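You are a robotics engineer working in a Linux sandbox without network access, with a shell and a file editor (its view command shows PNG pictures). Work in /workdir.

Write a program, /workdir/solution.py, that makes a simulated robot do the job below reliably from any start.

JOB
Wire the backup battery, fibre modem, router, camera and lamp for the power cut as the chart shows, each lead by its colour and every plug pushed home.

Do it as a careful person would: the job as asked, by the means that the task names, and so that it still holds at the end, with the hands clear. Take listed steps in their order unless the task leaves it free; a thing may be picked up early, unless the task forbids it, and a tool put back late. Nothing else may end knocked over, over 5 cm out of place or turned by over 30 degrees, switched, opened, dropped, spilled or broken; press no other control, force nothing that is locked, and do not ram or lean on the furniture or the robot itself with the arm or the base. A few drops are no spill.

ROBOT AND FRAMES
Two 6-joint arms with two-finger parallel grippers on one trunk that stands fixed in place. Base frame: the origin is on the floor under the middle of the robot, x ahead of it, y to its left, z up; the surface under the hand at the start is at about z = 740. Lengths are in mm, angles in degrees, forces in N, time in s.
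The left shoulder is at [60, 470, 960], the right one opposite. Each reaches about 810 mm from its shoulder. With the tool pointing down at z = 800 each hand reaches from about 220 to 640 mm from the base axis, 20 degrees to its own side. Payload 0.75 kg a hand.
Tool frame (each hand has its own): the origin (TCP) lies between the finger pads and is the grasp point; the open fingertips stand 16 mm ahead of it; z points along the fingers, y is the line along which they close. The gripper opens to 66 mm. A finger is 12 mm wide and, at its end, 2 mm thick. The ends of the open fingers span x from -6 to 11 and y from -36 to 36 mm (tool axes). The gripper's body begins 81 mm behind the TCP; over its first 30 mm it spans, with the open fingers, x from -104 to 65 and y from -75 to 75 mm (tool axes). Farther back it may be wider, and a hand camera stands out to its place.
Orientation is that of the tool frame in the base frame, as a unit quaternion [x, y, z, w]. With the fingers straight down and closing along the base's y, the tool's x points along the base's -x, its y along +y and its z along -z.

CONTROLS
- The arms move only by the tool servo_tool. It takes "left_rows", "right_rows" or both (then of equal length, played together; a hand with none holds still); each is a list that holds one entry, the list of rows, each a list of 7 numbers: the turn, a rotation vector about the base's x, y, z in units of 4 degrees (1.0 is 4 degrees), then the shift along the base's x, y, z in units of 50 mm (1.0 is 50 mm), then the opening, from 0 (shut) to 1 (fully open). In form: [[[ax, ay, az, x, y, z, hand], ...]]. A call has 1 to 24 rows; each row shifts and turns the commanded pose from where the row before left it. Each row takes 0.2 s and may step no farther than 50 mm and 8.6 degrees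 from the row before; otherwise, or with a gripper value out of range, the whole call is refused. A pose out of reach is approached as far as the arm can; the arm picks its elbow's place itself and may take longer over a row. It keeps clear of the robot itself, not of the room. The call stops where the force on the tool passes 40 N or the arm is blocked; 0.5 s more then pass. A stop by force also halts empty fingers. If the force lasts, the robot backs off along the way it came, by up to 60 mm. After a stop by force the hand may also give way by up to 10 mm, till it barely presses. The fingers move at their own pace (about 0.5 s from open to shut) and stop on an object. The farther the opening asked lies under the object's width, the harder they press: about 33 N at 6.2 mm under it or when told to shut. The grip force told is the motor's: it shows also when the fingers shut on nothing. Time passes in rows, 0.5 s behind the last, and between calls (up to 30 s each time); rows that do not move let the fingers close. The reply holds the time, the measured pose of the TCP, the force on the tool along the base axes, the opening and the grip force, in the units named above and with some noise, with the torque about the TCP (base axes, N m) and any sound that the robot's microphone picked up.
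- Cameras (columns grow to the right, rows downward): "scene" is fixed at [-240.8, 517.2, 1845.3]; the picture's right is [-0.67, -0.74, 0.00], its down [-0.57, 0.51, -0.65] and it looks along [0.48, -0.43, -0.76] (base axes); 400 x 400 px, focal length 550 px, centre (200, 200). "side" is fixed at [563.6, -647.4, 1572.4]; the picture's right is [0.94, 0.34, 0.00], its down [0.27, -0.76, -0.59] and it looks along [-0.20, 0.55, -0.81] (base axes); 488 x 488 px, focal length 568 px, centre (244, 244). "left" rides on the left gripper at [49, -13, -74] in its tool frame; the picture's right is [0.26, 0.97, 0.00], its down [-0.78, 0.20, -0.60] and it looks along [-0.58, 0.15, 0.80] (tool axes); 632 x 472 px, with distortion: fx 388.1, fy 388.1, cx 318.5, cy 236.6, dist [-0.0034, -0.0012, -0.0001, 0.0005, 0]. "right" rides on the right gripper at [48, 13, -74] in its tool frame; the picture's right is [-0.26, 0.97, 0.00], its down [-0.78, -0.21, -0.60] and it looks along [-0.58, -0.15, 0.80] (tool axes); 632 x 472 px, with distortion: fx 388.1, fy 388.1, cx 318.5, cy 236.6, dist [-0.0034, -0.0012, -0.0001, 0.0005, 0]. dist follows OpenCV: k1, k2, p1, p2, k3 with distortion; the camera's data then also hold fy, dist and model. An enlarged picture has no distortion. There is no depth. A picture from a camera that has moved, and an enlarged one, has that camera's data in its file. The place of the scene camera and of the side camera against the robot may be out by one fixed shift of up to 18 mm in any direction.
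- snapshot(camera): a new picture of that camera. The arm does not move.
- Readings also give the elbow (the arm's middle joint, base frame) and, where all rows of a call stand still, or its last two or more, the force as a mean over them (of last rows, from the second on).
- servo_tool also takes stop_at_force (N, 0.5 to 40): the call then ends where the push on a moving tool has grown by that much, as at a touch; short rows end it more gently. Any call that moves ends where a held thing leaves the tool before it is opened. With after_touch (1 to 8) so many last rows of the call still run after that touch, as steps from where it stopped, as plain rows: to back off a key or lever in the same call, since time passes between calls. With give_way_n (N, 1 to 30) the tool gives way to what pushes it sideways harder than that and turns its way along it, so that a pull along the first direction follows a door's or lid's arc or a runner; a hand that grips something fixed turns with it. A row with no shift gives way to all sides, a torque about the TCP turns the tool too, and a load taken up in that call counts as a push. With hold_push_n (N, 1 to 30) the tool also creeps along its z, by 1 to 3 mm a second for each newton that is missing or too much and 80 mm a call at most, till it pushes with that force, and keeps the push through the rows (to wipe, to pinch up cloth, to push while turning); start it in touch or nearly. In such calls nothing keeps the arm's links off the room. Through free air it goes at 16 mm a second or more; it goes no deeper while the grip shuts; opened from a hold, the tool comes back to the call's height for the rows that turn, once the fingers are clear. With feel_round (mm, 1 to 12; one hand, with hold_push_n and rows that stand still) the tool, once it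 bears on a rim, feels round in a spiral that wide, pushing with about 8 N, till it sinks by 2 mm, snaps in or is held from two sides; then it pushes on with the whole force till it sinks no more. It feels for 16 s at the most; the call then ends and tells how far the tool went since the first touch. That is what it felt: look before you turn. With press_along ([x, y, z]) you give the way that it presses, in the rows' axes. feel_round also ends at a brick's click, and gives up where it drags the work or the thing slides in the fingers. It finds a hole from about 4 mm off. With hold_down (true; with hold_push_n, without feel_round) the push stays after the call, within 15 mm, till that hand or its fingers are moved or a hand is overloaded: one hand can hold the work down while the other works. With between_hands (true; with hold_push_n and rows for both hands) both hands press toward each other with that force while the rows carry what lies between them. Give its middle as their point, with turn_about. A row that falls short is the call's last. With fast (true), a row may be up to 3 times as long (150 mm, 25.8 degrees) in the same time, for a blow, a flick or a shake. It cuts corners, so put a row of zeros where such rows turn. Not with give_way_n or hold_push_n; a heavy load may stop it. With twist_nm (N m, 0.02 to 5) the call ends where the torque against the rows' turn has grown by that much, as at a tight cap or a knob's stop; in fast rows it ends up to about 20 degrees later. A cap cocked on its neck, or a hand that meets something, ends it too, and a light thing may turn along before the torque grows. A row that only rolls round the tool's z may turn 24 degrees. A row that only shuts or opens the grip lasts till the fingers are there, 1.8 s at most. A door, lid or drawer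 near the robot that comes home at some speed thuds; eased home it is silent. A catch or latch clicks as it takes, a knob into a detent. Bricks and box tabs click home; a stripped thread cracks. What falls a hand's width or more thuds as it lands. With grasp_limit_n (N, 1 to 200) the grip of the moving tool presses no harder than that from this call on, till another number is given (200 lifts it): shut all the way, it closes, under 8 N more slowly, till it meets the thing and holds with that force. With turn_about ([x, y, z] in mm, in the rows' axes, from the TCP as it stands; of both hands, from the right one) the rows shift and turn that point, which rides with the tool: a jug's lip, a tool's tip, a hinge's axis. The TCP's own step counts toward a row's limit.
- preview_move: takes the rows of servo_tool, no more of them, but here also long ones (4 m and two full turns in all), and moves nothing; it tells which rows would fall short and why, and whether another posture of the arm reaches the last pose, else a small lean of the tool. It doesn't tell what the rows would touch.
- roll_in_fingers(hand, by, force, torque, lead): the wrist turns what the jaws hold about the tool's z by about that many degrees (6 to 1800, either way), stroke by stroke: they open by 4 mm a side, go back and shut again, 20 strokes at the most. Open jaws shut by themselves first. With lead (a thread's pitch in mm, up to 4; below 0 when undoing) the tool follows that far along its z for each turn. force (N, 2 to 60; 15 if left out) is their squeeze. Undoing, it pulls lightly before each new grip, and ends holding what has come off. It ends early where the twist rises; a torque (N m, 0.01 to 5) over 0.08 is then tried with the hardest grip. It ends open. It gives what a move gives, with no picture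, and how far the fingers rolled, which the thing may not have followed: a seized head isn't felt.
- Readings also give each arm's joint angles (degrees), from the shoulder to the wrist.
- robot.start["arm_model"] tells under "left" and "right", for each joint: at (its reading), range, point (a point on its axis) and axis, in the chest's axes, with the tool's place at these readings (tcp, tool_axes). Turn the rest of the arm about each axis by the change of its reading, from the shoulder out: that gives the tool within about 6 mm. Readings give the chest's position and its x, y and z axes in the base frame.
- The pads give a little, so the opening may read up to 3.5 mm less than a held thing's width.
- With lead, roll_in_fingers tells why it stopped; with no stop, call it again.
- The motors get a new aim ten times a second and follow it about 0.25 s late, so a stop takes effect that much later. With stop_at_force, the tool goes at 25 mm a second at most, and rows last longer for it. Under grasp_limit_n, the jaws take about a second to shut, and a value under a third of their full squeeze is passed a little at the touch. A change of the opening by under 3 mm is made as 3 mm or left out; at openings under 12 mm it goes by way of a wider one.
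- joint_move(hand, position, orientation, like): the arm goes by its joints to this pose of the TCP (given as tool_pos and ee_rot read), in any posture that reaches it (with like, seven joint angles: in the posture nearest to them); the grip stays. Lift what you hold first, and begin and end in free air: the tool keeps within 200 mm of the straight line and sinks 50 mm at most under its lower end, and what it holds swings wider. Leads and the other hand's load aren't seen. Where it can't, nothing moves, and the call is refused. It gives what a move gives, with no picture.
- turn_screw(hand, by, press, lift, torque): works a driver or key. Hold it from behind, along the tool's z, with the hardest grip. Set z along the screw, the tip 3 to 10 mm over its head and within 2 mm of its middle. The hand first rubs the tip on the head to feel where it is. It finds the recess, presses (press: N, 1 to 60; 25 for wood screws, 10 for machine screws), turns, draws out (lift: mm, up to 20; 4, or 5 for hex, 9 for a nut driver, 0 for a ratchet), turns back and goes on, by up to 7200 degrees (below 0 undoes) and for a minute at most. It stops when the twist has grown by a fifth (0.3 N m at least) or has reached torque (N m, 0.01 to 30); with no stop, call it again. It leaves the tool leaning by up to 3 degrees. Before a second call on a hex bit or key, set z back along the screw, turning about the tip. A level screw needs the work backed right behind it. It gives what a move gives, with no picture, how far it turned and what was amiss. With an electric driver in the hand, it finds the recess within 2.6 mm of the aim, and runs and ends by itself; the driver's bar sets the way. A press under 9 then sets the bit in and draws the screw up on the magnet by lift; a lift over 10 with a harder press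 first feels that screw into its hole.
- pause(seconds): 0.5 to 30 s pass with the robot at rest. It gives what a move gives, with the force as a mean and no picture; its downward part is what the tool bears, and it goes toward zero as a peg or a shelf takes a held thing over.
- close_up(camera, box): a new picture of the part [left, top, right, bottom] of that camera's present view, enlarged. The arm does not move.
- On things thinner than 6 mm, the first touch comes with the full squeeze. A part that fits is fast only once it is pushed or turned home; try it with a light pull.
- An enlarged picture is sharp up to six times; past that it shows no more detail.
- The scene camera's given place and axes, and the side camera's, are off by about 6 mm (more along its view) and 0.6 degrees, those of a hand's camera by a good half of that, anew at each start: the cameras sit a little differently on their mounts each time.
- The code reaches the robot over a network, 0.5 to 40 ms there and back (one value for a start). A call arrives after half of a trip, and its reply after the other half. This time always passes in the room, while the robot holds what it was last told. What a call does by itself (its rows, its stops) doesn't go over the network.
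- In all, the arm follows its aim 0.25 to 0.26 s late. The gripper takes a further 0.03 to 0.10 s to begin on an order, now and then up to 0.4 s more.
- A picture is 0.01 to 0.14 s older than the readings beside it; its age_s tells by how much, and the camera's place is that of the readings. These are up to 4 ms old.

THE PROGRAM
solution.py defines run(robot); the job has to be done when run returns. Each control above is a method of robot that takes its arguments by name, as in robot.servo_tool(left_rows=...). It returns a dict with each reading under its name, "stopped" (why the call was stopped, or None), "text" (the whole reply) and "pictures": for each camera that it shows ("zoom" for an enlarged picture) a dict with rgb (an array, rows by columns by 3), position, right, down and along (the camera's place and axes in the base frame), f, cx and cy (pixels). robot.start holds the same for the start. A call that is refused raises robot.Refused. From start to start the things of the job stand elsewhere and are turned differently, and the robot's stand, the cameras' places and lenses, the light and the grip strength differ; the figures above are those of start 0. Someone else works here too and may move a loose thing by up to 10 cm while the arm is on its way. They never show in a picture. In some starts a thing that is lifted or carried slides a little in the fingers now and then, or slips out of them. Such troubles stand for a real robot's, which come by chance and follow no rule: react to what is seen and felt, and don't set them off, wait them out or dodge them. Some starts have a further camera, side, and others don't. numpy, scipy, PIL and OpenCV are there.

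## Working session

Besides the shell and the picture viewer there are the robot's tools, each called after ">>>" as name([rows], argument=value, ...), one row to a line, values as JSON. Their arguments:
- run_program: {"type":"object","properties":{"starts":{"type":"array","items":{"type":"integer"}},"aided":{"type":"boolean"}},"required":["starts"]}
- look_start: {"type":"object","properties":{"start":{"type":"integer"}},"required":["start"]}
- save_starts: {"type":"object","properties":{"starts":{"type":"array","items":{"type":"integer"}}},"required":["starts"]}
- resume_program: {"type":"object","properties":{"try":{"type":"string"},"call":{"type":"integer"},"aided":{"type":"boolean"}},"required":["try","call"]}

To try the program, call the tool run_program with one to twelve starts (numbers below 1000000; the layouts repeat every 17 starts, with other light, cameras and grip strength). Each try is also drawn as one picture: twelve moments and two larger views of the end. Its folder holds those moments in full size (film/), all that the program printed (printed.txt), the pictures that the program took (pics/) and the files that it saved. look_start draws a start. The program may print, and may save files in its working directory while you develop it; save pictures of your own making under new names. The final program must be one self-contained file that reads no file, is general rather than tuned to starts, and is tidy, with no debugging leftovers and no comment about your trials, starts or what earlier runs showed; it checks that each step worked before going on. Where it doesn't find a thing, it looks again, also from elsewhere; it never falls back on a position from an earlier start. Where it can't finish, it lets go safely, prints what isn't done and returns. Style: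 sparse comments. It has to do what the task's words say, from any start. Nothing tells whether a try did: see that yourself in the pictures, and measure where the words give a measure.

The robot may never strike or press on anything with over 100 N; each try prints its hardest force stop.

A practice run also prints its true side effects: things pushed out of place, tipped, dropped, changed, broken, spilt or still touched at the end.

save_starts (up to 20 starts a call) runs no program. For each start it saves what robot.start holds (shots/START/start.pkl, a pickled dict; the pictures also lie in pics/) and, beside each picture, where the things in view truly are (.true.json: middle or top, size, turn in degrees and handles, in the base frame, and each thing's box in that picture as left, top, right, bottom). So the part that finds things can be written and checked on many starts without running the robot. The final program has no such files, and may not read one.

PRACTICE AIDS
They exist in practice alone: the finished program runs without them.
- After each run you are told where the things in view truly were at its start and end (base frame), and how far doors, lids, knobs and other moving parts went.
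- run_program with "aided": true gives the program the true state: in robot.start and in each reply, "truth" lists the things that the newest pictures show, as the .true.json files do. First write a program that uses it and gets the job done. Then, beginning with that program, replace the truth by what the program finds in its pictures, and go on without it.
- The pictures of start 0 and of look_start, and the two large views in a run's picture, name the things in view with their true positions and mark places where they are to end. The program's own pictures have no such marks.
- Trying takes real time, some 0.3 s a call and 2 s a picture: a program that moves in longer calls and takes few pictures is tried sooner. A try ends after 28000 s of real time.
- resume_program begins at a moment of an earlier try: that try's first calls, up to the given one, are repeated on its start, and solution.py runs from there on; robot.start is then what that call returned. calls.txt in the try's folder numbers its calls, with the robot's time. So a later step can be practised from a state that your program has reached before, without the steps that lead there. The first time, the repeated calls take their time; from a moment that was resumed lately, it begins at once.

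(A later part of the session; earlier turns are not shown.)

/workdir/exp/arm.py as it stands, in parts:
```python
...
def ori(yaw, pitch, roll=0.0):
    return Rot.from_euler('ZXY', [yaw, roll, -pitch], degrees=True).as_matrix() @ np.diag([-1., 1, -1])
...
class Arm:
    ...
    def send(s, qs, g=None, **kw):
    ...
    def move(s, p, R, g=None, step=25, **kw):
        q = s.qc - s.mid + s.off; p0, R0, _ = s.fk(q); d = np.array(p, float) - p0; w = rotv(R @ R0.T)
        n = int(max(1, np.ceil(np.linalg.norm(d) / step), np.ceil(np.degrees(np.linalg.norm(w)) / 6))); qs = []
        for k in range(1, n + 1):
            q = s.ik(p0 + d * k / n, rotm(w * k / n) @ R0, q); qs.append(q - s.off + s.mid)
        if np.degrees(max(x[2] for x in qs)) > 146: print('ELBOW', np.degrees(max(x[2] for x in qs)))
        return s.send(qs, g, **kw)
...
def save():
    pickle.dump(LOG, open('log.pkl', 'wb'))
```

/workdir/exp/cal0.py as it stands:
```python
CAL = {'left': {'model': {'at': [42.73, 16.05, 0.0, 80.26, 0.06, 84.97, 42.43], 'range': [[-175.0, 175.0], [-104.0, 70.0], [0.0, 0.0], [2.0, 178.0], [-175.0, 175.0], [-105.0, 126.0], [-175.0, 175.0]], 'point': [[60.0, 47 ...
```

```bash
cd /workdir; cut -c1-260 runs/004_start0/printed.txt | head -100
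```

```text
   settle [-2.57  0.77  7.12 -0.4  -0.46 -0.01] [0. 0. 0. 0. 0. 0.]
   settle [-0.8   2.46 -3.64  0.3   0.45  0.  ] [ 0.26  0.57 -0.66  0.    0.    0.29]
   settle [-0.45 -0.05 -0.3   0.24 -0.05 -0.11] [ 0.08  0.58 -0.65  0.25  0.    0.03]
   settle [ 1.38 -1.05  0.93 -0.7  -0.1   0.01] [ 0.35  0.7  -0.65 -0.42  0.37  0.72]
   settle [-2.36  0.68 -0.91  0.45  0.02 -0.1 ] [ 0.02  0.71 -1.04  0.05  0.35  0.18]
yellow [371.49 226.72 820.62] [-0.39  0.95 -0.42  0.    0.36  0.34]
yellow [342.35 226.72 802.85] [-0.3   0.42 -0.31 -0.33 -0.19  0.08]
yellow [390.07 190.54 815.06] [ 0.14  1.06 -0.87  0.11 -0.13 -0.25]
yellow [375.85 259.69 815.06] [-0.37 -0.6   0.27 -0.02 -0.03  0.06]
   settle [ 4.54 -0.51  3.1  -0.   -1.94  0.08] [ 0.57  0.17 -0.13 -1.79 -0.87  2.41]
   settle [-1.84 -0.79  3.11 -0.02 -0.28  0.52] [ 0.57  0.17 -0.13  0.65 -0.61 -0.78]
   settle [ 0.38 -0.61  1.59 -0.49 -0.17  0.05] [ 0.03  1.39 -0.13  0.33 -0.4  -0.46]
   settle [-0.63  0.32 -1.1  -0.04  0.27  0.05] [ 0.03  1.22 -0.43  0.33 -0.4  -0.46]
   settle [-0.49  0.31  0.41  0.32 -0.07 -0.39] [-0.11  1.33 -0.39  0.4  -0.61 -0.31]
red [254.49 255.72 820.62] [-0.45  0.93 -1.78  0.17  0.26  0.17]
red [269.96 220.25 815.06] [-0.29  1.02 -0.44  0.22  0.11 -0.13]
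   settle [ 0.59 -0.54  3.6  -1.83 -0.62  0.68] [-0.75  0.3  -0.    1.55 -1.78 -1.42]
   settle [ 0.67  2.02 -1.31 -0.28  0.24 -0.13] [-0.75  0.95 -1.1   0.12  0.22 -1.42]
   settle [ 1.67  0.61 -0.3   0.11 -0.17 -0.15] [ 0.03  0.95 -0.97  0.39  0.24 -0.2 ]
   settle [-1.13 -0.69 -0.41  0.11  0.24  0.1 ] [-0.12  0.95 -0.97  0.24  0.24 -0.36]
   settle [-1.25  0.14 -0.8   0.22  0.23  0.01] [-0.12  0.95 -0.87  0.24  0.24 -0.36]
black [320.49 187.72 820.62] [-0.73  1.21 -0.51  0.11  0.04 -0.36]
black [291.35 187.72 802.85] [ 0.19 -0.08  0.03  0.03 -0.18  0.27]
black [337.51 151.86 815.06] [-0.62 -0.21  0.23 -0.11  0.25 -0.15]
black [323.86 220.01 815.06] [ 0.19 -0.32 -0.06 -0.    0.1  -0.32]
   settle [ 2.03  6.27 -2.24  0.56 -1.74  0.3 ] [ 0.48  0.63 -0.31 -1.76 -0.9   2.16]
   settle [ 0.43 -0.43  0.13  0.12 -0.05  1.12] [ 0.48  0.75 -1.66  0.19  0.69  2.16]
   settle [-0.53 -1.02 -1.07 -0.1   0.11 -0.08] [ 0.48  0.75 -1.6   0.01  0.78  0.03]
   settle [-0.83  0.23 -1.26  0.29  0.21 -0.11] [ 0.48  0.75 -1.6   0.05  0.5   0.03]
   settle [ 0.89  0.52 -0.96  0.4  -0.32  0.22] [ 0.48  0.75 -1.6   0.05  0.45  0.03]
whiteA [375.49  87.72 819.62] [-1.03 -0.81 -0.69 -0.03  0.23 -0.08]
whiteA [346.35  87.72 801.85] [-0.64 -0.07 -0.    0.04  0.15  0.13]
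whiteA [394.59  51.44 814.06] [-0.33  0.94 -1.32  0.05  0.06  0.16]
whiteA [380.18 120.91 814.06] [-0.61  0.49 -1.81  0.08  0.32 -0.07]
65.9
50.0
35.1
20.0
11.8
0.0
   settle [-2.61 -4.75 -0.12 -0.32 -0.39  0.09] [0. 0. 0. 0. 0. 0.]
   settle [-2.14  0.92 -1.72 -0.25  0.18 -0.11] [ 0.    0.16 -1.31  0.3   0.49  0.  ]
   settle [ 1.17 -0.62 -2.7  -0.13  0.14  0.05] [-0.03  0.16 -1.27  0.3   0.58 -0.09]
   settle [ 0.9  -1.63 -2.72 -0.24  0.22 -0.07] [-0.03 -0.34 -1.41  0.3   0.58 -0.09]
   settle [-0.8   0.47  0.61 -0.02 -0.34 -0.17] [-0.08 -0.21 -1.41  0.48  0.58 -0.45]
greenA [289.53  13.44 832.38] [-1.27  1.94  1.22  0.31 -0.16  0.41]
greenA [255.65  13.44 810.47] [ 0.28  0.78  0.08  0.47 -0.02  0.  ]
greenA [298.45 -37.92 825.41] [-0.15 -0.07  0.3   0.16  0.02 -0.11]
greenA [301.93  47.69 825.41] [ 1.14 -0.44  2.27 -0.08 -0.2  -0.21]
   settle [ 0.25  1.56  1.53  1.17 -0.15 -1.09] [-0.31 -0.81  0.26  1.12 -0.82 -0.25]
   settle [ 0.09 -0.45  1.08  0.67 -0.18 -0.15] [-0.31 -0.81  0.26 -0.7  -0.82 -0.25]
   settle [-0.77 -2.24  1.28 -0.23 -0.18  0.41] [ 0.18 -0.81  0.26 -0.33  0.11  0.33]
   settle [-1.88  0.34  1.21  0.26  0.1  -0.04] [ 0.16 -0.81 -0.83 -0.7   0.11  0.33]
   settle [-0.28 -0.59  1.04  0.02 -0.31 -0.14] [ 0.16 -0.81 -0.83 -0.54  0.11  0.27]
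whiteC [ 421.53 -299.56  831.38] [ 0.05  0.06 -0.67  0.08  0.12  0.06]
whiteC [ 387.65 -299.56  809.47] [-0.15 -0.45 -0.4   0.21  0.08 -0.15]
whiteC [ 442.47 -262.32  824.41] [-0.42  0.23 -0.6  -0.14  0.15  0.02]
whiteC [ 415.74 -338.12  824.41] [-0.91  1.98 -1.04  0.36  0.13  0.01]
   settle [ 5.2  -0.36  2.16  0.21 -2.13  0.37] [ 0.47  0.1  -0.09 -1.91 -1.32  1.83]
   settle [-1.71  0.09  2.01  0.38 -0.15 -0.29] [ 0.47  0.1  -0.09  0.16 -0.14  0.16]
   settle [-2.69 -1.29 -0.43 -0.19  0.21  0.11] [ 0.47  1.03 -0.09  0.16 -0.22  0.1 ]
   settle [ 0.29  0.77  0.48  0.09 -0.05  0.16] [ 0.02  1.04 -0.7   0.16 -0.22  0.1 ]
   settle [ 0.29  0.25 -0.91  0.01  0.03 -0.01] [ 0.06  1.04 -0.7   0.16 -0.22  0.1 ]
red2 [ 236.53 -228.56  833.38] [-0.53 -0.23 -0.93 -0.25  0.11 -0.12]
  NOTE 215.0 None ["right hand out of reach, approached as far as the arm can: row 5 (row 5: the arm would meet the robot's body; short by 6.0 mm and 4.0 degrees)"]
  NOTE 215.7 None ["right hand out of reach, approached as far as the arm can: row 1 (row 1: the arm would meet the robot's body; short by 4.0 mm and 2.0 degrees)"]
  NOTE 216.5 None ["right hand out of reach, approached as far as the arm can: row 1 (row 1: the arm would meet the robot's body; short by 4.0 mm and 2.0 degrees)"]
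  NOTE 217.2 None ["right hand out of reach, approached as far as the arm can: row 1 (row 1: the arm would meet the robot's body; short by 4.0 mm and 2.0 degrees)"]
  NOTE 217.9 None ["right hand out of reach, approached as far as the arm can: row 1 (row 1: the arm would meet the robot's body; short by 5.0 mm and 2.0 degrees)"]
  NOTE 218.7 None ["right hand out of reach, approached as far as the arm can: row 1 (row 1: the arm would meet the robot's body; short by 8.0 mm and 2.0 degrees)"]
red2 [ 202.65 -228.56  811.47] [7.16 1.19 6.96 0.53 3.73 0.03]
ELBOW 147.76243543677884
Traceback (most recent call last):
  File "solution.py", line 126, in run
    print(name, p, a.settle(p, R, verbose=(y == 0 and pit == 0)))
                   ~~~~~~~~^^^^^^^^^^^^^^^^^^^^^^^^^^^^^^^^^^^^^
  File "solution.py", line 89, in settle
    s.nudge(p, R)
    ~~~~~~~^^^^^^
  File "solution.py", line 78, in nudge
    r = s.send([c0 + (qc - c0) * (k + 1) / rows for k in range(rows)] + [qc], **kw)
  File "solution.py", line 59, in send
    r = s.robot.servo_tool(**{s.h + '_rows': [rows]}, **kw)
Refused: row 1 steps farther than a row can; nothing moved
```

```bash
cd /workdir; cat > exp/e4.py <<'E'
def run(robot):
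    L, Rr = Arm(robot, 'left', CAL['left']), Arm(robot, 'right', CAL['right'])
    try:
        a = L
        a.move([430, 200, 830], ori(0, 25))
        c0 = a.qc.copy(); q0 = a.q.copy()
        def show(t): print(t, 'c', np.degrees(a.qc - c0), 'q', np.degrees(a.q - q0), 'F', a.F, a.M)
        show('start')
        for i in range(3):
            a.send([a.qc] * 2); show('still')
        robot.pause(seconds=3); a.send([a.qc]); show('pause')
        for j in range(6):
            for k in [.25, .5, .75, 1, 1.25, 1.5, 1.5, 1.25, 1, .75, .5, .25, 0, -.25, -.5, -.75, -1, -1, 1, 1, 0]:
                q = c0 + np.eye(6)[j] * np.radians(k); a.send([q, q]); show('j%d' % j)
    finally:
        save()
E
cat exp/arm.py exp/cal0.py exp/e4.py > solution.py
```

```text
(no output)
```

>>> run_program(starts=[0], aided=true)

```text
start 0: the program ran to its end; ended at 126 s after 132 calls; force stops 0; side effects: none; picture: runs/005_start0/film.png
truly, at the start (base frame, mm): yellow lead middle [422.0, 44.0, 743.0]; yellow plug middle [397.0, 228.0, 746.0], turned 7.0 degrees; yellow plug middle [463.0, -135.0, 746.0], turned -160.0 degrees; white lead middle [426.0, -112.0, 743.0]; white plug middle [401.0, 89.0, 745.0], turned 8.0 degrees; white plug middle [454.0, -309.0, 744.0], turned -171.0 degrees; black lead middle [361.0, -13.0, 743.0]; black plug middle [346.0, 189.0, 746.0], turned 4.0 degrees; black plug middle [372.0, -216.0, 746.0], turned -176.0 degrees; green lead middle [321.0, -222.0, 743.0]; green plug middle [322.0, 4.0, 745.0], turned 0.0 degrees; green plug middle [318.0, -447.0, 744.0], turned 180.0 degrees; red lead middle [286.0, 9.0, 743.0]; red plug middle [280.0, 257.0, 746.0], turned 1.0 degrees; red plug middle [269.0, -238.0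, 746.0], turned 169.0 degrees; blue lead middle [299.0, -136.0, 743.0]
truly, at the end (base frame, mm): yellow lead middle [422.0, 44.0, 743.0]; yellow plug middle [397.0, 228.0, 746.0], turned 7.0 degrees; yellow plug middle [463.0, -135.0, 746.0], turned -160.0 degrees; white lead middle [426.0, -112.0, 743.0]; white plug middle [401.0, 89.0, 745.0], turned 8.0 degrees; white plug middle [454.0, -309.0, 744.0], turned -171.0 degrees; black lead middle [361.0, -13.0, 743.0]; black plug middle [346.0, 189.0, 746.0], turned 4.0 degrees; black plug middle [372.0, -216.0, 746.0], turned -176.0 degrees; green lead middle [321.0, -222.0, 743.0]; green plug middle [322.0, 4.0, 745.0], turned 0.0 degrees; green plug middle [318.0, -447.0, 744.0], turned 180.0 degrees; red lead middle [286.0, 9.0, 743.0]; red plug middle [280.0, 257.0, 746.0], turned 1.0 degrees; red plug middle [269.0, -238.0, 746.0], turned 169.0 degrees; blue lead middle [299.0, -136.0, 743.0]
0.] q [ 0.15  0.73  0.62 -1.58 -0.05  1.49] F [ 3.06 -3.02 -1.59] [-0.02 -0.04 -0.01]
j4 c [0. 0. 0. 0. 0. 0.] q [ 0.17  0.74  0.64 -1.32 -0.62  1.41] F [ 1.9 -0.4 -0.3] [0.08 0.12 0.02]
j5 c [0.   0.   0.   0.   0.   0.25] q [ 0.17  0.74  0.64 -1.32 -0.62  1.41] F [ 1.7 -1.7  0.3] [0.13 0.06 0.  ]
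j5 c [0.  0.  0.  0.  0.  0.5] q [ 0.14  0.72  0.65 -1.4  -0.46  1.85] F [-0.7  1.7  0.1] [-0.02  0.02 -0.11]
j5 c [0.   0.   0.   0.   0.   0.75] q [ 0.16  0.74  0.63 -1.42 -0.44  1.91] F [-1.3  0.8  0.4] [-0.05 -0.01 -0.1 ]
j5 c [0. 0. 0. 0. 0. 1.] q [ 0.18  0.7   0.62 -0.79 -0.37  1.89] F [-1.9  1.3 -0.3] [-0.05 -0.08 -0.06]
j5 c [0.   0.   0.   0.   0.   1.25] q [ 0.18  0.72  0.6  -0.79 -0.37  1.89] F [-2.   1.6 -0.1] [-0.06 -0.05 -0.09]
j5 c [0.  0.  0.  0.  0.  1.5] q [ 0.18  0.71  0.62 -1.42 -0.67  2.8 ] F [0.2 0.2 0.9] [ 0.16  0.07 -0.03]
j5 c [0.  0.  0.  0.  0.  1.5] q [ 0.18  0.71  0.62 -1.42 -0.67  2.8 ] F [ 0.2  -0.1   0.47] [ 0.13  0.07 -0.03]
j5 c [0.   0.   0.   0.   0.   1.25] q [ 0.18  0.71  0.6  -1.46 -0.67  2.74] F [0.  1.  0.7] [0.1  0.09 0.  ]
j5 c [0. 0. 0. 0. 0. 1.] q [ 0.18  0.73  0.58 -1.46 -0.67  2.74] F [0.1 0.  0.6] [0.13 0.08 0.  ]
j5 c [0.   0.   0.   0.   0.   0.75] q [ 0.19  0.67  0.61 -0.89 -0.54  1.77] F [-1.3 -0.2 -1.8] [-0.11 -0.05  0.02]
j5 c [0.  0.  0.  0.  0.  0.5] q [ 0.18  0.68  0.6  -0.89 -0.54  1.77] F [-1.2 -0.1 -0.9] [-0.1  -0.05  0.03]
j5 c [0.   0.   0.   0.   0.   0.25] q [ 0.18  0.73  0.56 -1.55 -0.57  1.81] F [ 0.7 -1.1  0.5] [0.09 0.08 0.03]
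j5 c [0. 0. 0. 0. 0. 0.] q [ 0.19  0.73  0.55 -1.56 -0.56  1.82] F [ 0.7 -1.7 -0.6] [0.03 0.05 0.  ]
j5 c [ 0.    0.    0.    0.    0.   -0.25] q [ 0.16  0.68  0.6  -0.94 -0.38  0.92] F [-1.1  0.3 -1.4] [-0.12 -0.04  0.02]
j5 c [ 0.   0.   0.   0.   0.  -0.5] q [ 0.16  0.68  0.59 -0.97 -0.27  0.92] F [-1.3  0.7 -1.3] [-0.13 -0.06  0.01]
j5 c [ 0.    0.    0.    0.    0.   -0.75] q [ 0.15  0.68  0.56 -0.76 -0.23  0.61] F [ 0.6 -0.6 -1.9] [0.08 0.02 0.13]
j5 c [ 0.  0.  0.  0.  0. -1.] q [ 0.16  0.68  0.57 -1.09 -0.28  0.42] F [ 1.3 -1.1 -1.9] [0.11 0.03 0.11]
j5 c [ 0.  0.  0.  0.  0. -1.] q [ 0.16  0.66  0.58 -1.05 -0.27  0.37] F [ 0.7  -1.35 -1.15] [0.05 0.01 0.13]
j5 c [0. 0. 0. 0. 0. 1.] q [ 0.16  0.66  0.58 -1.02 -0.27  1.79] F [ 0.2  0.1 -1.7] [-0.07 -0.01 -0.12]
j5 c [0. 0. 0. 0. 0. 1.] q [ 0.16  0.65  0.58 -1.08 -0.28  1.82] F [ 0.87  0.18 -1.02] [-0.03  0.01 -0.1 ]
j5 c [0. 0. 0. 0. 0. 0.] q [ 0.17  0.66  0.53 -0.87 -0.21  1.33] F [-0.1 -1.4 -1.8] [0.07 0.   0.13]
```

```bash
cd /workdir; cat runs/005_start0/printed.txt | sed 's/  */ /g' | cut -c1-170
```

```text
start c [0. 0. 0. 0. 0. 0.] q [0. 0. 0. 0. 0. 0.] F [ 1.2 -0.8 2.7] [ 0.07 0.05 -0.04]
still c [0. 0. 0. 0. 0. 0.] q [ 0.01 0.05 0.06 -0.28 -0.14 0.05] F [ 0.86 -0.47 3.27] [0.08 0.12 0. ]
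still c [0. 0. 0. 0. 0. 0.] q [-0.02 0.04 0.1 -0.29 -0.15 0.04] F [ 0.71 -0.5 3.34] [ 0.12 0.07 -0.03]
still c [0. 0. 0. 0. 0. 0.] q [ 0.01 0.14 0.08 -0.29 -0.18 0.08] F [ 0.14 -0.41 3.26] [0.13 0.09 0.01]
pause c [0. 0. 0. 0. 0. 0.] q [ 0.02 0.16 0.19 -0.25 -0.22 0.08] F [-0.17 0.05 2.89] [ 0.11 0.11 -0.01]
j0 c [0.25 0. 0. 0. 0. 0. ] q [ 0.04 0.17 0.19 -0.42 -0.21 0.55] F [1.2 0. 2.5] [ 0.08 0.05 -0.04]
j0 c [0.5 0. 0. 0. 0. 0. ] q [ 0.28 0.16 0.34 -0.7 -0.47 0.66] F [ 2.1 -1.1 2.9] [ 0.08 0.06 -0.02]
j0 c [0.75 0. 0. 0. 0. 0. ] q [ 0.56 0.19 0.41 -0.87 -0.43 0.82] F [ 2.3 -1.2 2.1] [0.1 0.1 0.03]
j0 c [1. 0. 0. 0. 0. 0.] q [ 0.82 0.19 0.46 -0.88 -0.49 0.78] F [0.5 0.2 2.3] [0.11 0.08 0.03]
j0 c [1.25 0. 0. 0. 0. 0. ] q [ 1.11 0.23 0.42 -0.97 -0.45 1. ] F [0.6 1.4 2.2] [ 0.01 0.03 -0.07]
j0 c [1.5 0. 0. 0. 0. 0. ] q [ 1.32 0.19 0.5 -1.2 -0.71 1.1 ] F [-0.3 0.6 2.9] [ 0.13 0.08 -0.03]
j0 c [1.5 0. 0. 0. 0. 0. ] q [ 1.34 0.21 0.48 -1.23 -0.65 1.11] F [0.4 0.44 2.84] [ 0.17 0.08 -0.03]
j0 c [1.25 0. 0. 0. 0. 0. ] q [ 1.34 0.22 0.5 -1.2 -0.77 1.12] F [ 0.9 -1.2 3.1] [0.1 0.11 0.04]
j0 c [1. 0. 0. 0. 0. 0.] q [ 1.32 0.36 0.51 -1.02 -0.28 1.12] F [-4. 2.7 1.6] [ 0. -0.08 -0.06]
j0 c [0.75 0. 0. 0. 0. 0. ] q [ 1.14 0.37 0.51 -0.98 -0.3 1.06] F [-3.4 2. 2.2] [0.11 0.01 0.09]
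j0 c [0.5 0. 0. 0. 0. 0. ] q [ 1.01 0.4 0.51 -1.61 -0.66 1.59] F [-2.3 1.5 2.4] [0.14 0.11 0. ]
j0 c [0.25 0. 0. 0. 0. 0. ] q [ 0.73 0.44 0.47 -1.54 -0.8 1.64] F [-0.5 0.3 2.3] [0.11 0.06 0.06]
j0 c [0. 0. 0. 0. 0. 0.] q [ 0.43 0.43 0.52 -1.54 -0.85 1.61] F [-0.8 1.1 3.1] [ 0.04 0.06 -0.01]
j0 c [-0.25 0. 0. 0. 0. 0. ] q [ 0.22 0.43 0.51 -1.55 -0.81 1.62] F [-3.1 0.5 2.1] [ 0.07 0.05 -0.02]
j0 c [-0.5 0. 0. 0. 0. 0. ] q [-0.24 0.45 0.5 -1.57 -0.96 1.58] F [ 0.5 -0.4 1.3] [0.03 0.08 0.04]
j0 c [-0.75 0. 0. 0. 0. 0. ] q [-0.34 0.53 0.46 -1.09 -0.37 1.45] F [-6.9 4.9 1.2] [-0.13 -0.03 0.03]
j0 c [-1. 0. 0. 0. 0. 0.] q [-0.67 0.51 0.47 -1.01 -0.34 1.17] F [-4.4 3.2 2.2] [0.07 0.02 0.1 ]
j0 c [-1. 0. 0. 0. 0. 0.] q [-0.68 0.52 0.46 -1.01 -0.34 1.16] F [-4.55 3.02 1.66] [0.08 0.04 0.11]
j0 c [1. 0. 0. 0. 0. 0.] q [ 1.01 0.66 0.41 -1.5 -0.88 1.48] F [-2.1 3.8 1.4] [-0.04 -0.05 -0.09]
j0 c [1. 0. 0. 0. 0. 0.] q [ 1.02 0.68 0.38 -1.49 -0.75 1.54] F [-1.78 2.07 1.73] [-0.03 -0.08 -0.09]
j0 c [0. 0. 0. 0. 0. 0.] q [ 0.4 0.67 0.38 -1.44 -0.7 1.48] F [-2.3 1.8 0.8] [-0.05 -0.02 -0.09]
j1 c [0. 0.25 0. 0. 0. 0. ] q [ 0.38 0.66 0.44 -1.68 -0.93 1.81] F [ 0.7 -1.1 2.6] [ 0.11 0.11 -0.03]
j1 c [0. 0.5 0. 0. 0. 0. ] q [ 0.38 0.88 0.39 -1.65 -0.78 1.8 ] F [-0.7 0.9 3.4] [ 0.09 0. -0.09]
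j1 c [0. 0.75 0. 0. 0. 0. ] q [ 0.35 0.95 0.44 -1.58 -0.85 1.76] F [-0.4 -0.7 2.2] [0.05 0.06 0.08]
j1 c [0. 1. 0. 0. 0. 0.] q [ 0.37 1.36 0.47 -1.08 -0.6 1.23] F [-3.4 2.1 1.8] [-0.11 -0.05 0.03]
j1 c [0. 1.25 0. 0. 0. 0. ] q [ 0.34 1.52 0.47 -1.16 -0.66 1.2 ] F [-2. 1.2 2.7] [0.07 0.06 0.06]
j1 c [0. 1.5 0. 0. 0. 0. ] q [ 0.34 1.75 0.48 -1.17 -0.51 1.21] F [-2.8 2.7 2.1] [-0.07 -0.05 -0.13]
j1 c [0. 1.5 0. 0. 0. 0. ] q [ 0.35 1.77 0.44 -1.16 -0.43 1.27] F [-2.9 2.55 2.05] [-0.06 -0.04 -0.1 ]
j1 c [0. 1.25 0. 0. 0. 0. ] q [ 0.33 1.81 0.41 -1.27 -0.63 1.19] F [-1. 0.5 0.6] [0.09 0.08 0.04]
j1 c [0. 1. 0. 0. 0. 0.] q [ 0.33 1.8 0.43 -1.18 -0.57 1.21] F [-1.2 0.2 -0.5] [-0.06 -0.08 0.02]
j1 c [0. 0.75 0. 0. 0. 0. ] q [ 0.3 1.79 0.42 -1.02 -0.5 1.04] F [ 1.5 -2.1 -1.7] [0.07 0.06 0.02]
j1 c [0. 0.5 0. 0. 0. 0. ] q [ 0.32 1.78 0.44 -1. -0.43 1.02] F [ 0.8 -2.1 -4.2] [-0.08 -0.03 -0.03]
j1 c [0. 0.25 0. 0. 0. 0. ] q [ 0.32 1.56 0.43 -1.2 -0.74 1. ] F [ 6.4 -6. -3.9] [0.13 0.1 0. ]
j1 c [0. 0. 0. 0. 0. 0.] q [ 0.32 1.28 0.45 -1.09 -0.71 0.99] F [ 4.9 -4.6 -4.2] [-0.04 -0.07 -0.07]
j1 c [ 0. -0.25 0. 0. 0. 0. ] q [ 0.29 1.22 0.5 -1.14 -0.59 1.06] F [ 3.2 -4.1 -3.2] [-0.01 0.04 -0.08]
j1 c [ 0. -0.5 0. 0. 0. 0. ] q [ 0.26 0.9 0.5 -1.14 -0.44 0.99] F [ 3.8 -3.7 -3.7] [0.09 0.08 0.02]
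j1 c [ 0. -0.75 0. 0. 0. 0. ] q [ 0.28 0.69 0.48 -1.18 -0.36 1.06] F [ 1.8 -2.5 -4.4] [-0.08 -0.03 -0.04]
j1 c [ 0. -1. 0. 0. 0. 0.] q [ 0.29 0.36 0.47 -1.33 -0.54 1.06] F [ 4.3 -5.7 -3.7] [0.08 0.03 0.02]
j1 c [ 0. -1. 0. 0. 0. 0.] q [ 0.29 0.32 0.5 -1.33 -0.54 1.06] F [ 4.68 -4.77 -3.29] [ 0.09 0.02 -0.02]
j1 c [0. 1. 0. 0. 0. 0.] q [ 0.28 1.16 0.58 -1.78 -0.66 1.97] F [ 1.7 -0.8 3.2] [ 0. 0.05 -0.1 ]
j1 c [0. 1. 0. 0. 0. 0.] q [ 0.27 1.17 0.6 -1.78 -0.67 1.97] F [0.81 0.11 3.13] [ 0.04 0.01 -0.1 ]
j1 c [0. 0. 0. 0. 0. 0.] q [ 0.29 1.18 0.62 -1.8 -0.57 1.99] F [ 4.4 -3.9 -1.4] [0.09 0.08 0.02]
j2 c [0. 0. 0.25 0. 0. 0. ] q [ 0.3 1.16 0.71 -1.85 -0.65 2.04] F [ 4.8 -4.5 -2.4] [ 0.13 0.06 -0.01]
j2 c [0. 0. 0.5 0. 0. 0. ] q [ 0.32 1.14 1.11 -2.14 -0.89 2.28] F [ 5.7 -4. -1.4] [0.1 0.08 0.02]
j2 c [0. 0. 0.75 0. 0. 0. ] q [ 0.27 1.15 1.13 -1.53 -0.42 1.9 ] F [ 2.8 -4.1 -3.6] [-0.03 0.02 0.11]
j2 c [0. 0. 1. 0. 0. 0.] q [ 0.3 1.11 1.36 -1.72 -0.55 1.9 ] F [ 5.2 -5.1 -2.7] [0.11 0.05 0.13]
j2 c [0. 0. 1.25 0. 0. 0. ] q [ 0.3 1.08 1.48 -1.47 -0.26 1.9 ] F [ 1.7 -2.4 -2.4] [-0.06 -0.05 0.04]
j2 c [0. 0. 1.5 0. 0. 0. ] q [ 0.29 1.09 1.87 -1.51 -0.62 1.7 ] F [ 3.6 -2.8 -3.5] [-0.07 -0.02 -0.02]
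j2 c [0. 0. 1.5 0. 0. 0. ] q [ 0.3 1.09 1.88 -1.49 -0.54 1.67] F [ 3.42 -3.21 -3.35] [-0.02 -0.05 0. ]
j2 c [0. 0. 1.25 0. 0. 0. ] q [ 0.3 1.08 1.87 -1.45 -0.48 1.73] F [ 1.1 -1.7 -2.6] [-0.06 0. -0.04]
j2 c [0. 0. 1. 0. 0. 0.] q [ 0.28 1.07 1.88 -1.46 -0.47 1.72] F [ 0.7 -0.9 -2.3] [0.09 0.01 0.06]
j2 c [0. 0. 0.75 0. 0. 0. ] q [ 0.29 1.02 1.55 -1.3 -0.26 1.65] F [-1.9 2.2 -2.5] [-0.08 -0.08 0. ]
j2 c [0. 0. 0.5 0. 0. 0. ] q [ 0.29 1.04 1.38 -1.65 -0.55 1.7 ] F [ 0. 1.1 -1.7] [0.08 0.04 0. ]
j2 c [0. 0. 0.25 0. 0. 0. ] q [ 0.29 1.03 1.03 -1.44 -0.4 1.7 ] F [-2.6 2.3 -2.2] [-0.09 -0.05 -0.02]
j2 c [0. 0. 0. 0. 0. 0.] q [ 0.29 1. 0.77 -1.35 -0.3 1.68] F [-2.5 1.9 -1.7] [-0.08 -0.04 0. ]
j2 c [ 0. 0. -0.25 0. 0. 0. ] q [ 0.29 1.04 0.49 -1.26 -0.17 1.41] F [-0.6 0.4 -2.5] [0.06 0.03 0.13]
j2 c [ 0. 0. -0.5 0. 0. 0. ] q [ 0.28 0.99 0.5 -1.55 -0.53 1.37] F [-0.8 0.2 -1.7] [ 0.13 0.05 -0.02]
j2 c [ 0. 0. -0.75 0. 0. 0. ] q [ 0.28 0.99 0.16 -1.31 -0.37 1.43] F [-2.3 2.7 -2.8] [-0.09 -0.06 -0.07]
j2 c [ 0. 0. -1. 0. 0. 0.] q [ 0.28 1.02 0.03 -1.77 -0.76 1.51] F [-0.4 -0.2 -0.5] [ 0.12 0.07 -0.01]
j2 c [ 0. 0. -1. 0. 0. 0.] q [ 0.27 1.01 0.01 -1.76 -0.75 1.49] F [-0.19 0.11 -1.33] [0.11 0.06 0.02]
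j2 c [0. 0. 1. 0. 0. 0.] q [ 0.27 0.97 1.6 -1.89 -0.8 1.86] F [ 4.6 -4.1 -0.5] [ 0.12 0.06 -0.04]
j2 c [0. 0. 1. 0. 0. 0.] q [ 0.26 0.95 1.62 -1.88 -0.81 1.85] F [ 3.85 -3.85 -0.91] [ 0.08 0.12 -0.01]
j2 c [0. 0. 0. 0. 0. 0.] q [ 0.25 0.98 1.07 -1.57 -0.42 1.73] F [-1.7 2.2 -2. ] [0.05 0.08 0.12]
j3 c [0. 0. 0. 0.25 0. 0. ] q [ 0.25 0.93 0.99 -0.59 -0.5 1.09] F [-2.5 0.2 -2.7] [-0.03 0. 0.07]
j3 c [0. 0. 0. 0.5 0. 0. ] q [ 0.25 0.92 0.91 -0.57 -0.46 1.07] F [-1.4 0.5 -2.2] [-0.02 -0.02 0.02]
j3 c [0. 0. 0. 0.75 0. 0. ] q [ 0.25 0.94 0.88 -0.62 -0.47 1.09] F [ 0.4 0.8 -1.3] [0.12 0.06 0.06]
j3 c [0. 0. 0. 1. 0. 0.] q [ 0.24 0.93 0.86 -0.08 -0.43 1.36] F [-2.3 1. -3.3] [ 0.01 -0.04 0.09]
j3 c [0. 0. 0. 1.25 0. 0. ] q [ 0.25 0.91 0.8 -0.1 -0.48 1.37] F [-0.6 1.1 -0.6] [0.06 0.07 0.07]
j3 c [0. 0. 0. 1.5 0. 0. ] q [ 0.24 0.91 0.75 -0.09 -0.45 1.36] F [-1.5 0.9 -1.1] [0.05 0.08 0.03]
j3 c [0. 0. 0. 1.5 0. 0. ] q [ 0.23 0.9 0.74 -0.03 -0.49 1.4 ] F [-1.18 1.44 -0.94] [0.04 0.04 0.07]
j3 c [0. 0. 0. 1.25 0. 0. ] q [ 0.23 0.89 0.72 -0.03 -0.48 1.4 ] F [-0.9 1.4 -1. ] [0.03 0.04 0.05]
j3 c [0. 0. 0. 1. 0. 0.] q [ 0.23 0.89 0.7 -0.03 -0.47 1.39] F [-1.5 -1.3 -1.8] [0.04 0.03 0.07]
j3 c [0. 0. 0. 0.75 0. 0. ] q [ 0.23 0.87 0.71 -0.04 -0.49 1.36] F [ 0.3 -1. -1.5] [0.07 0. 0.09]
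j3 c [0. 0. 0. 0.5 0. 0. ] q [ 0.23 0.89 0.68 -0.31 -0.38 1.33] F [-1.3 0.7 -0.9] [-0.19 0.01 0.09]
j3 c [0. 0. 0. 0.25 0. 0. ] q [ 0.21 0.89 0.66 -1.14 -0.69 1.22] F [ 1. -0.9 -0.9] [0.11 0.09 0. ]
j3 c [0. 0. 0. 0. 0. 0.] q [ 0.21 0.88 0.66 -1.19 -0.71 1.25] F [ 0.8 -0.8 -0.5] [0.1 0.07 0.01]
j3 c [ 0. 0. 0. -0.25 0. 0. ] q [ 0.22 0.9 0.62 -1.06 -0.54 1.17] F [ 0.1 -0.7 -2.8] [-0.07 -0.04 0.03]
j3 c [ 0. 0. 0. -0.5 0. 0. ] q [ 0.2 0.88 0.62 -1.42 -0.55 1.15] F [ 0.7 -0.2 -2.5] [-0.12 0.02 0.09]
j3 c [ 0. 0. 0. -0.75 0. 0. ] q [ 0.21 0.85 0.63 -1.44 -0.45 1.04] F [-0.6 -0.9 -2.3] [-0.13 -0.04 0.06]
j3 c [ 0. 0. 0. -1. 0. 0.] q [ 0.2 0.8 0.74 -2.49 -0.99 1.2 ] F [ 2.4 -2.9 -2. ] [-0.02 -0.03 -0.12]
j3 c [ 0. 0. 0. -1. 0. 0.] q [ 0.19 0.8 0.73 -2.41 -0.7 1.19] F [ 2.2 -1.68 -2.23] [ 0.01 0. -0.1 ]
j3 c [0. 0. 0. 1. 0. 0.] q [ 0.2 0.85 0.67 -0.42 -0.49 1.31] F [ 0.9 -1.6 -2.7] [ 0.07 -0.02 -0.08]
j3 c [0. 0. 0. 1. 0. 0.] q [ 0.2 0.84 0.67 -0.42 -0.48 1.31] F [ 1.53 -1.32 -2.24] [ 0.06 -0.01 -0.03]
j3 c [0. 0. 0. 0. 0. 0.] q [ 0.2 0.84 0.65 -0.7 -0.37 1.24] F [-1.4 1.3 -2.3] [-0.16 -0.01 0.11]
j4 c [0. 0. 0. 0. 0.25 0. ] q [ 0.18 0.79 0.68 -0.86 -0.39 1.17] F [ 0.3 -2.2 -1.6] [0.02 0.06 0.15]
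j4 c [0. 0. 0. 0. 0.5 0. ] q [ 0.16 0.78 0.7 -1.62 -0.38 1.5 ] F [ 2.4 -1.3 -1.2] [-0.09 0. -0.11]
j4 c [0. 0. 0. 0. 0.75 0. ] q [ 0.17 0.78 0.71 -1.41 0.2 1.47] F [-0.5 0.1 -1.3] [-0.02 -0.07 -0.08]
j4 c [0. 0. 0. 0. 1. 0.] q [ 0.18 0.81 0.65 -1.35 0.34 1.5 ] F [ 0.3 -0.4 -1.7] [-0.01 -0.03 -0.04]
j4 c [0. 0. 0. 0. 1.25 0. ] q [ 0.18 0.79 0.65 -1.35 0.34 1.5 ] F [ 2.3 -2.1 -1.9] [0.06 0.06 0.03]
j4 c [0. 0. 0. 0. 1.5 0. ] q [ 0.16 0.77 0.66 -0.76 0.74 0.92] F [-0.9 0.7 -1.5] [-0.08 -0.06 0.02]
j4 c [0. 0. 0. 0. 1.5 0. ] q [ 0.15 0.76 0.65 -0.76 0.74 0.91] F [-1.52 0.17 -1.95] [-0.11 -0.09 0.08]
j4 c [0. 0. 0. 0. 1.25 0. ] q [ 0.14 0.74 0.66 -0.76 0.75 0.91] F [-0.7 0.4 -1.8] [-0.09 -0.05 -0.01]
j4 c [0. 0. 0. 0. 1. 0.] q [ 0.15 0.78 0.61 -1.13 0.49 1.12] F [-2.2 2.6 0.8] [ 0.11 0.09 -0.03]
j4 c [0. 0. 0. 0. 0.75 0. ] q [ 0.13 0.76 0.61 -1.1 0.43 1.11] F [-1.5 1.4 1.2] [ 0.12 0.05 -0.06]
j4 c [0. 0. 0. 0. 0.5 0. ] q [ 0.16 0.78 0.59 -1.68 0.09 1.68] F [1.8 0.1 0.8] [ 0.09 0.01 -0.04]
j4 c [0. 0. 0. 0. 0.25 0. ] q [ 0.16 0.78 0.59 -1.68 0.09 1.68] F [ 0.8 1. -1.4] [-0.01 0.03 -0.08]
j4 c [0. 0. 0. 0. 0. 0.] q [ 0.14 0.71 0.63 -1.36 -0.68 1.57] F [ 1.3 -1.6 -2. ] [0.1 0.03 0.11]
j4 c [ 0. 0. 0. 0. -0.25 0. ] q [ 0.15 0.71 0.61 -1.28 -0.66 1.6 ] F [-0.5 1.4 -1.2] [-0.07 -0.02 0.04]
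j4 c [ 0. 0. 0. 0. -0.5 0. ] q [ 0.14 0.69 0.64 -1.26 -0.77 1.49] F [-1.6 1.4 -0.8] [0.08 0.05 0.13]
j4 c [ 0. 0. 0. 0. -0.75 0. ] q [ 0.17 0.71 0.63 -1.66 -1.47 1.5 ] F [ 1.3 -1.1 -1.5] [ 0.04 0. -0.01]
j4 c [ 0. 0. 0. 0. -1. 0.] q [ 0.18 0.69 0.64 -1.67 -1.45 1.51] F [ 1.1 -0.9 -0.8] [-0.05 -0.03 -0.06]
j4 c [ 0. 0. 0. 0. -1. 0.] q [ 0.18 0.69 0.64 -1.67 -1.45 1.51] F [ 1.27 -0.27 -0.62] [ 0. 0. -0.06]
j4 c [0. 0. 0. 0. 1. 0.] q [ 0.16 0.74 0.58 -1.62 -0.07 1.51] F [ 2.5 -2.5 -1.6] [-0.04 -0.03 -0.04]
j4 c [0. 0. 0. 0. 1. 0.] q [ 0.15 0.73 0.62 -1.58 -0.05 1.49] F [ 3.06 -3.02 -1.59] [-0.02 -0.04 -0.01]
j4 c [0. 0. 0. 0. 0. 0.] q [ 0.17 0.74 0.64 -1.32 -0.62 1.41] F [ 1.9 -0.4 -0.3] [0.08 0.12 0.02]
j5 c [0. 0. 0. 0. 0. 0.25] q [ 0.17 0.74 0.64 -1.32 -0.62 1.41] F [ 1.7 -1.7 0.3] [0.13 0.06 0. ]
j5 c [0. 0. 0. 0. 0. 0.5] q [ 0.14 0.72 0.65 -1.4 -0.46 1.85] F [-0.7 1.7 0.1] [-0.02 0.02 -0.11]
j5 c [0. 0. 0. 0. 0. 0.75] q [ 0.16 0.74 0.63 -1.42 -0.44 1.91] F [-1.3 0.8 0.4] [-0.05 -0.01 -0.1 ]
j5 c [0. 0. 0. 0. 0. 1.] q [ 0.18 0.7 0.62 -0.79 -0.37 1.89] F [-1.9 1.3 -0.3] [-0.05 -0.08 -0.06]
j5 c [0. 0. 0. 0. 0. 1.25] q [ 0.18 0.72 0.6 -0.79 -0.37 1.89] F [-2. 1.6 -0.1] [-0.06 -0.05 -0.09]
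j5 c [0. 0. 0. 0. 0. 1.5] q [ 0.18 0.71 0.62 -1.42 -0.67 2.8 ] F [0.2 0.2 0.9] [ 0.16 0.07 -0.03]
j5 c [0. 0. 0. 0. 0. 1.5] q [ 0.18 0.71 0.62 -1.42 -0.67 2.8 ] F [ 0.2 -0.1 0.47] [ 0.13 0.07 -0.03]
j5 c [0. 0. 0. 0. 0. 1.25] q [ 0.18 0.71 0.6 -1.46 -0.67 2.74] F [0. 1. 0.7] [0.1 0.09 0. ]
j5 c [0. 0. 0. 0. 0. 1.] q [ 0.18 0.73 0.58 -1.46 -0.67 2.74] F [0.1 0. 0.6] [0.13 0.08 0. ]
j5 c [0. 0. 0. 0. 0. 0.75] q [ 0.19 0.67 0.61 -0.89 -0.54 1.77] F [-1.3 -0.2 -1.8] [-0.11 -0.05 0.02]
j5 c [0. 0. 0. 0. 0. 0.5] q [ 0.18 0.68 0.6 -0.89 -0.54 1.77] F [-1.2 -0.1 -0.9] [-0.1 -0.05 0.03]
j5 c [0. 0. 0. 0. 0. 0.25] q [ 0.18 0.73 0.56 -1.55 -0.57 1.81] F [ 0.7 -1.1 0.5] [0.09 0.08 0.03]
j5 c [0. 0. 0. 0. 0. 0.] q [ 0.19 0.73 0.55 -1.56 -0.56 1.82] F [ 0.7 -1.7 -0.6] [0.03 0.05 0. ]
j5 c [ 0. 0. 0. 0. 0. -0.25] q [ 0.16 0.68 0.6 -0.94 -0.38 0.92] F [-1.1 0.3 -1.4] [-0.12 -0.04 0.02]
j5 c [ 0. 0. 0. 0. 0. -0.5] q [ 0.16 0.68 0.59 -0.97 -0.27 0.92] F [-1.3 0.7 -1.3] [-0.13 -0.06 0.01]
j5 c [ 0. 0. 0. 0. 0. -0.75] q [ 0.15 0.68 0.56 -0.76 -0.23 0.61] F [ 0.6 -0.6 -1.9] [0.08 0.02 0.13]
j5 c [ 0. 0. 0. 0. 0. -1.] q [ 0.16 0.68 0.57 -1.09 -0.28 0.42] F [ 1.3 -1.1 -1.9] [0.11 0.03 0.11]
j5 c [ 0. 0. 0. 0. 0. -1.] q [ 0.16 0.66 0.58 -1.05 -0.27 0.37] F [ 0.7 -1.35 -1.15] [0.05 0.01 0.13]
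j5 c [0. 0. 0. 0. 0. 1.] q [ 0.16 0.66 0.58 -1.02 -0.27 1.79] F [ 0.2 0.1 -1.7] [-0.07 -0.01 -0.12]
j5 c [0. 0. 0. 0. 0. 1.] q [ 0.16 0.65 0.58 -1.08 -0.28 1.82] F [ 0.87 0.18 -1.02] [-0.03 0.01 -0.1 ]
j5 c [0. 0. 0. 0. 0. 0.] q [ 0.17 0.66 0.53 -0.87 -0.21 1.33] F [-0.1 -1.4 -1.8] [0.07 0. 0.13]
```

```bash
cd /workdir; cat > pv.py <<'E'
import pickle,numpy as np,cv2
L=pickle.load(open('runs/004_start0/log.pkl','rb'))
ims=[]
for k,h,p in L:
    if k=='zoom':
        c,R=p['cam'];im=p['rgb'][...,::-1].copy()
        for t in p['truth']:
            if 'plug' not in t['name']:continue
            a=np.radians(t['yaw']);ex=np.array([np.cos(a),np.sin(a),0]);ez=np.array([-np.sin(a),np.cos(a),0]);s=np.array(t['size'])/2
            for i in(-1,1):
                for j in(-1,1):
                    for l in(-1,1):
                        v=R.T@(t['centre']+ex*s[0]*i+ez*s[2]*j+np.array([0,0,s[1]*l])-c)
                        if v[2]>10: cv2.circle(im,(int(v[0]/v[2]*p['f']+p['cx']),int(v[1]/v[2]*p['f']+p['cy'])),4,(255,255,0),-1)
        im=cv2.resize(im[::-1,::-1],None,fx=.72,fy=.72,interpolation=cv2.INTER_AREA);cv2.putText(im,p['tag'],(5,20),0,.6,(0,255,255));ims.append(im)
ims=ims[:24]
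while len(ims)%4:ims.append(ims[0]*0)
cv2.imwrite('v/a.png',np.vstack([np.hstack(ims[i:i+4]) for i in range(0,len(ims),4)]))
E
python3 pv.py
```

```text
(no output)
```

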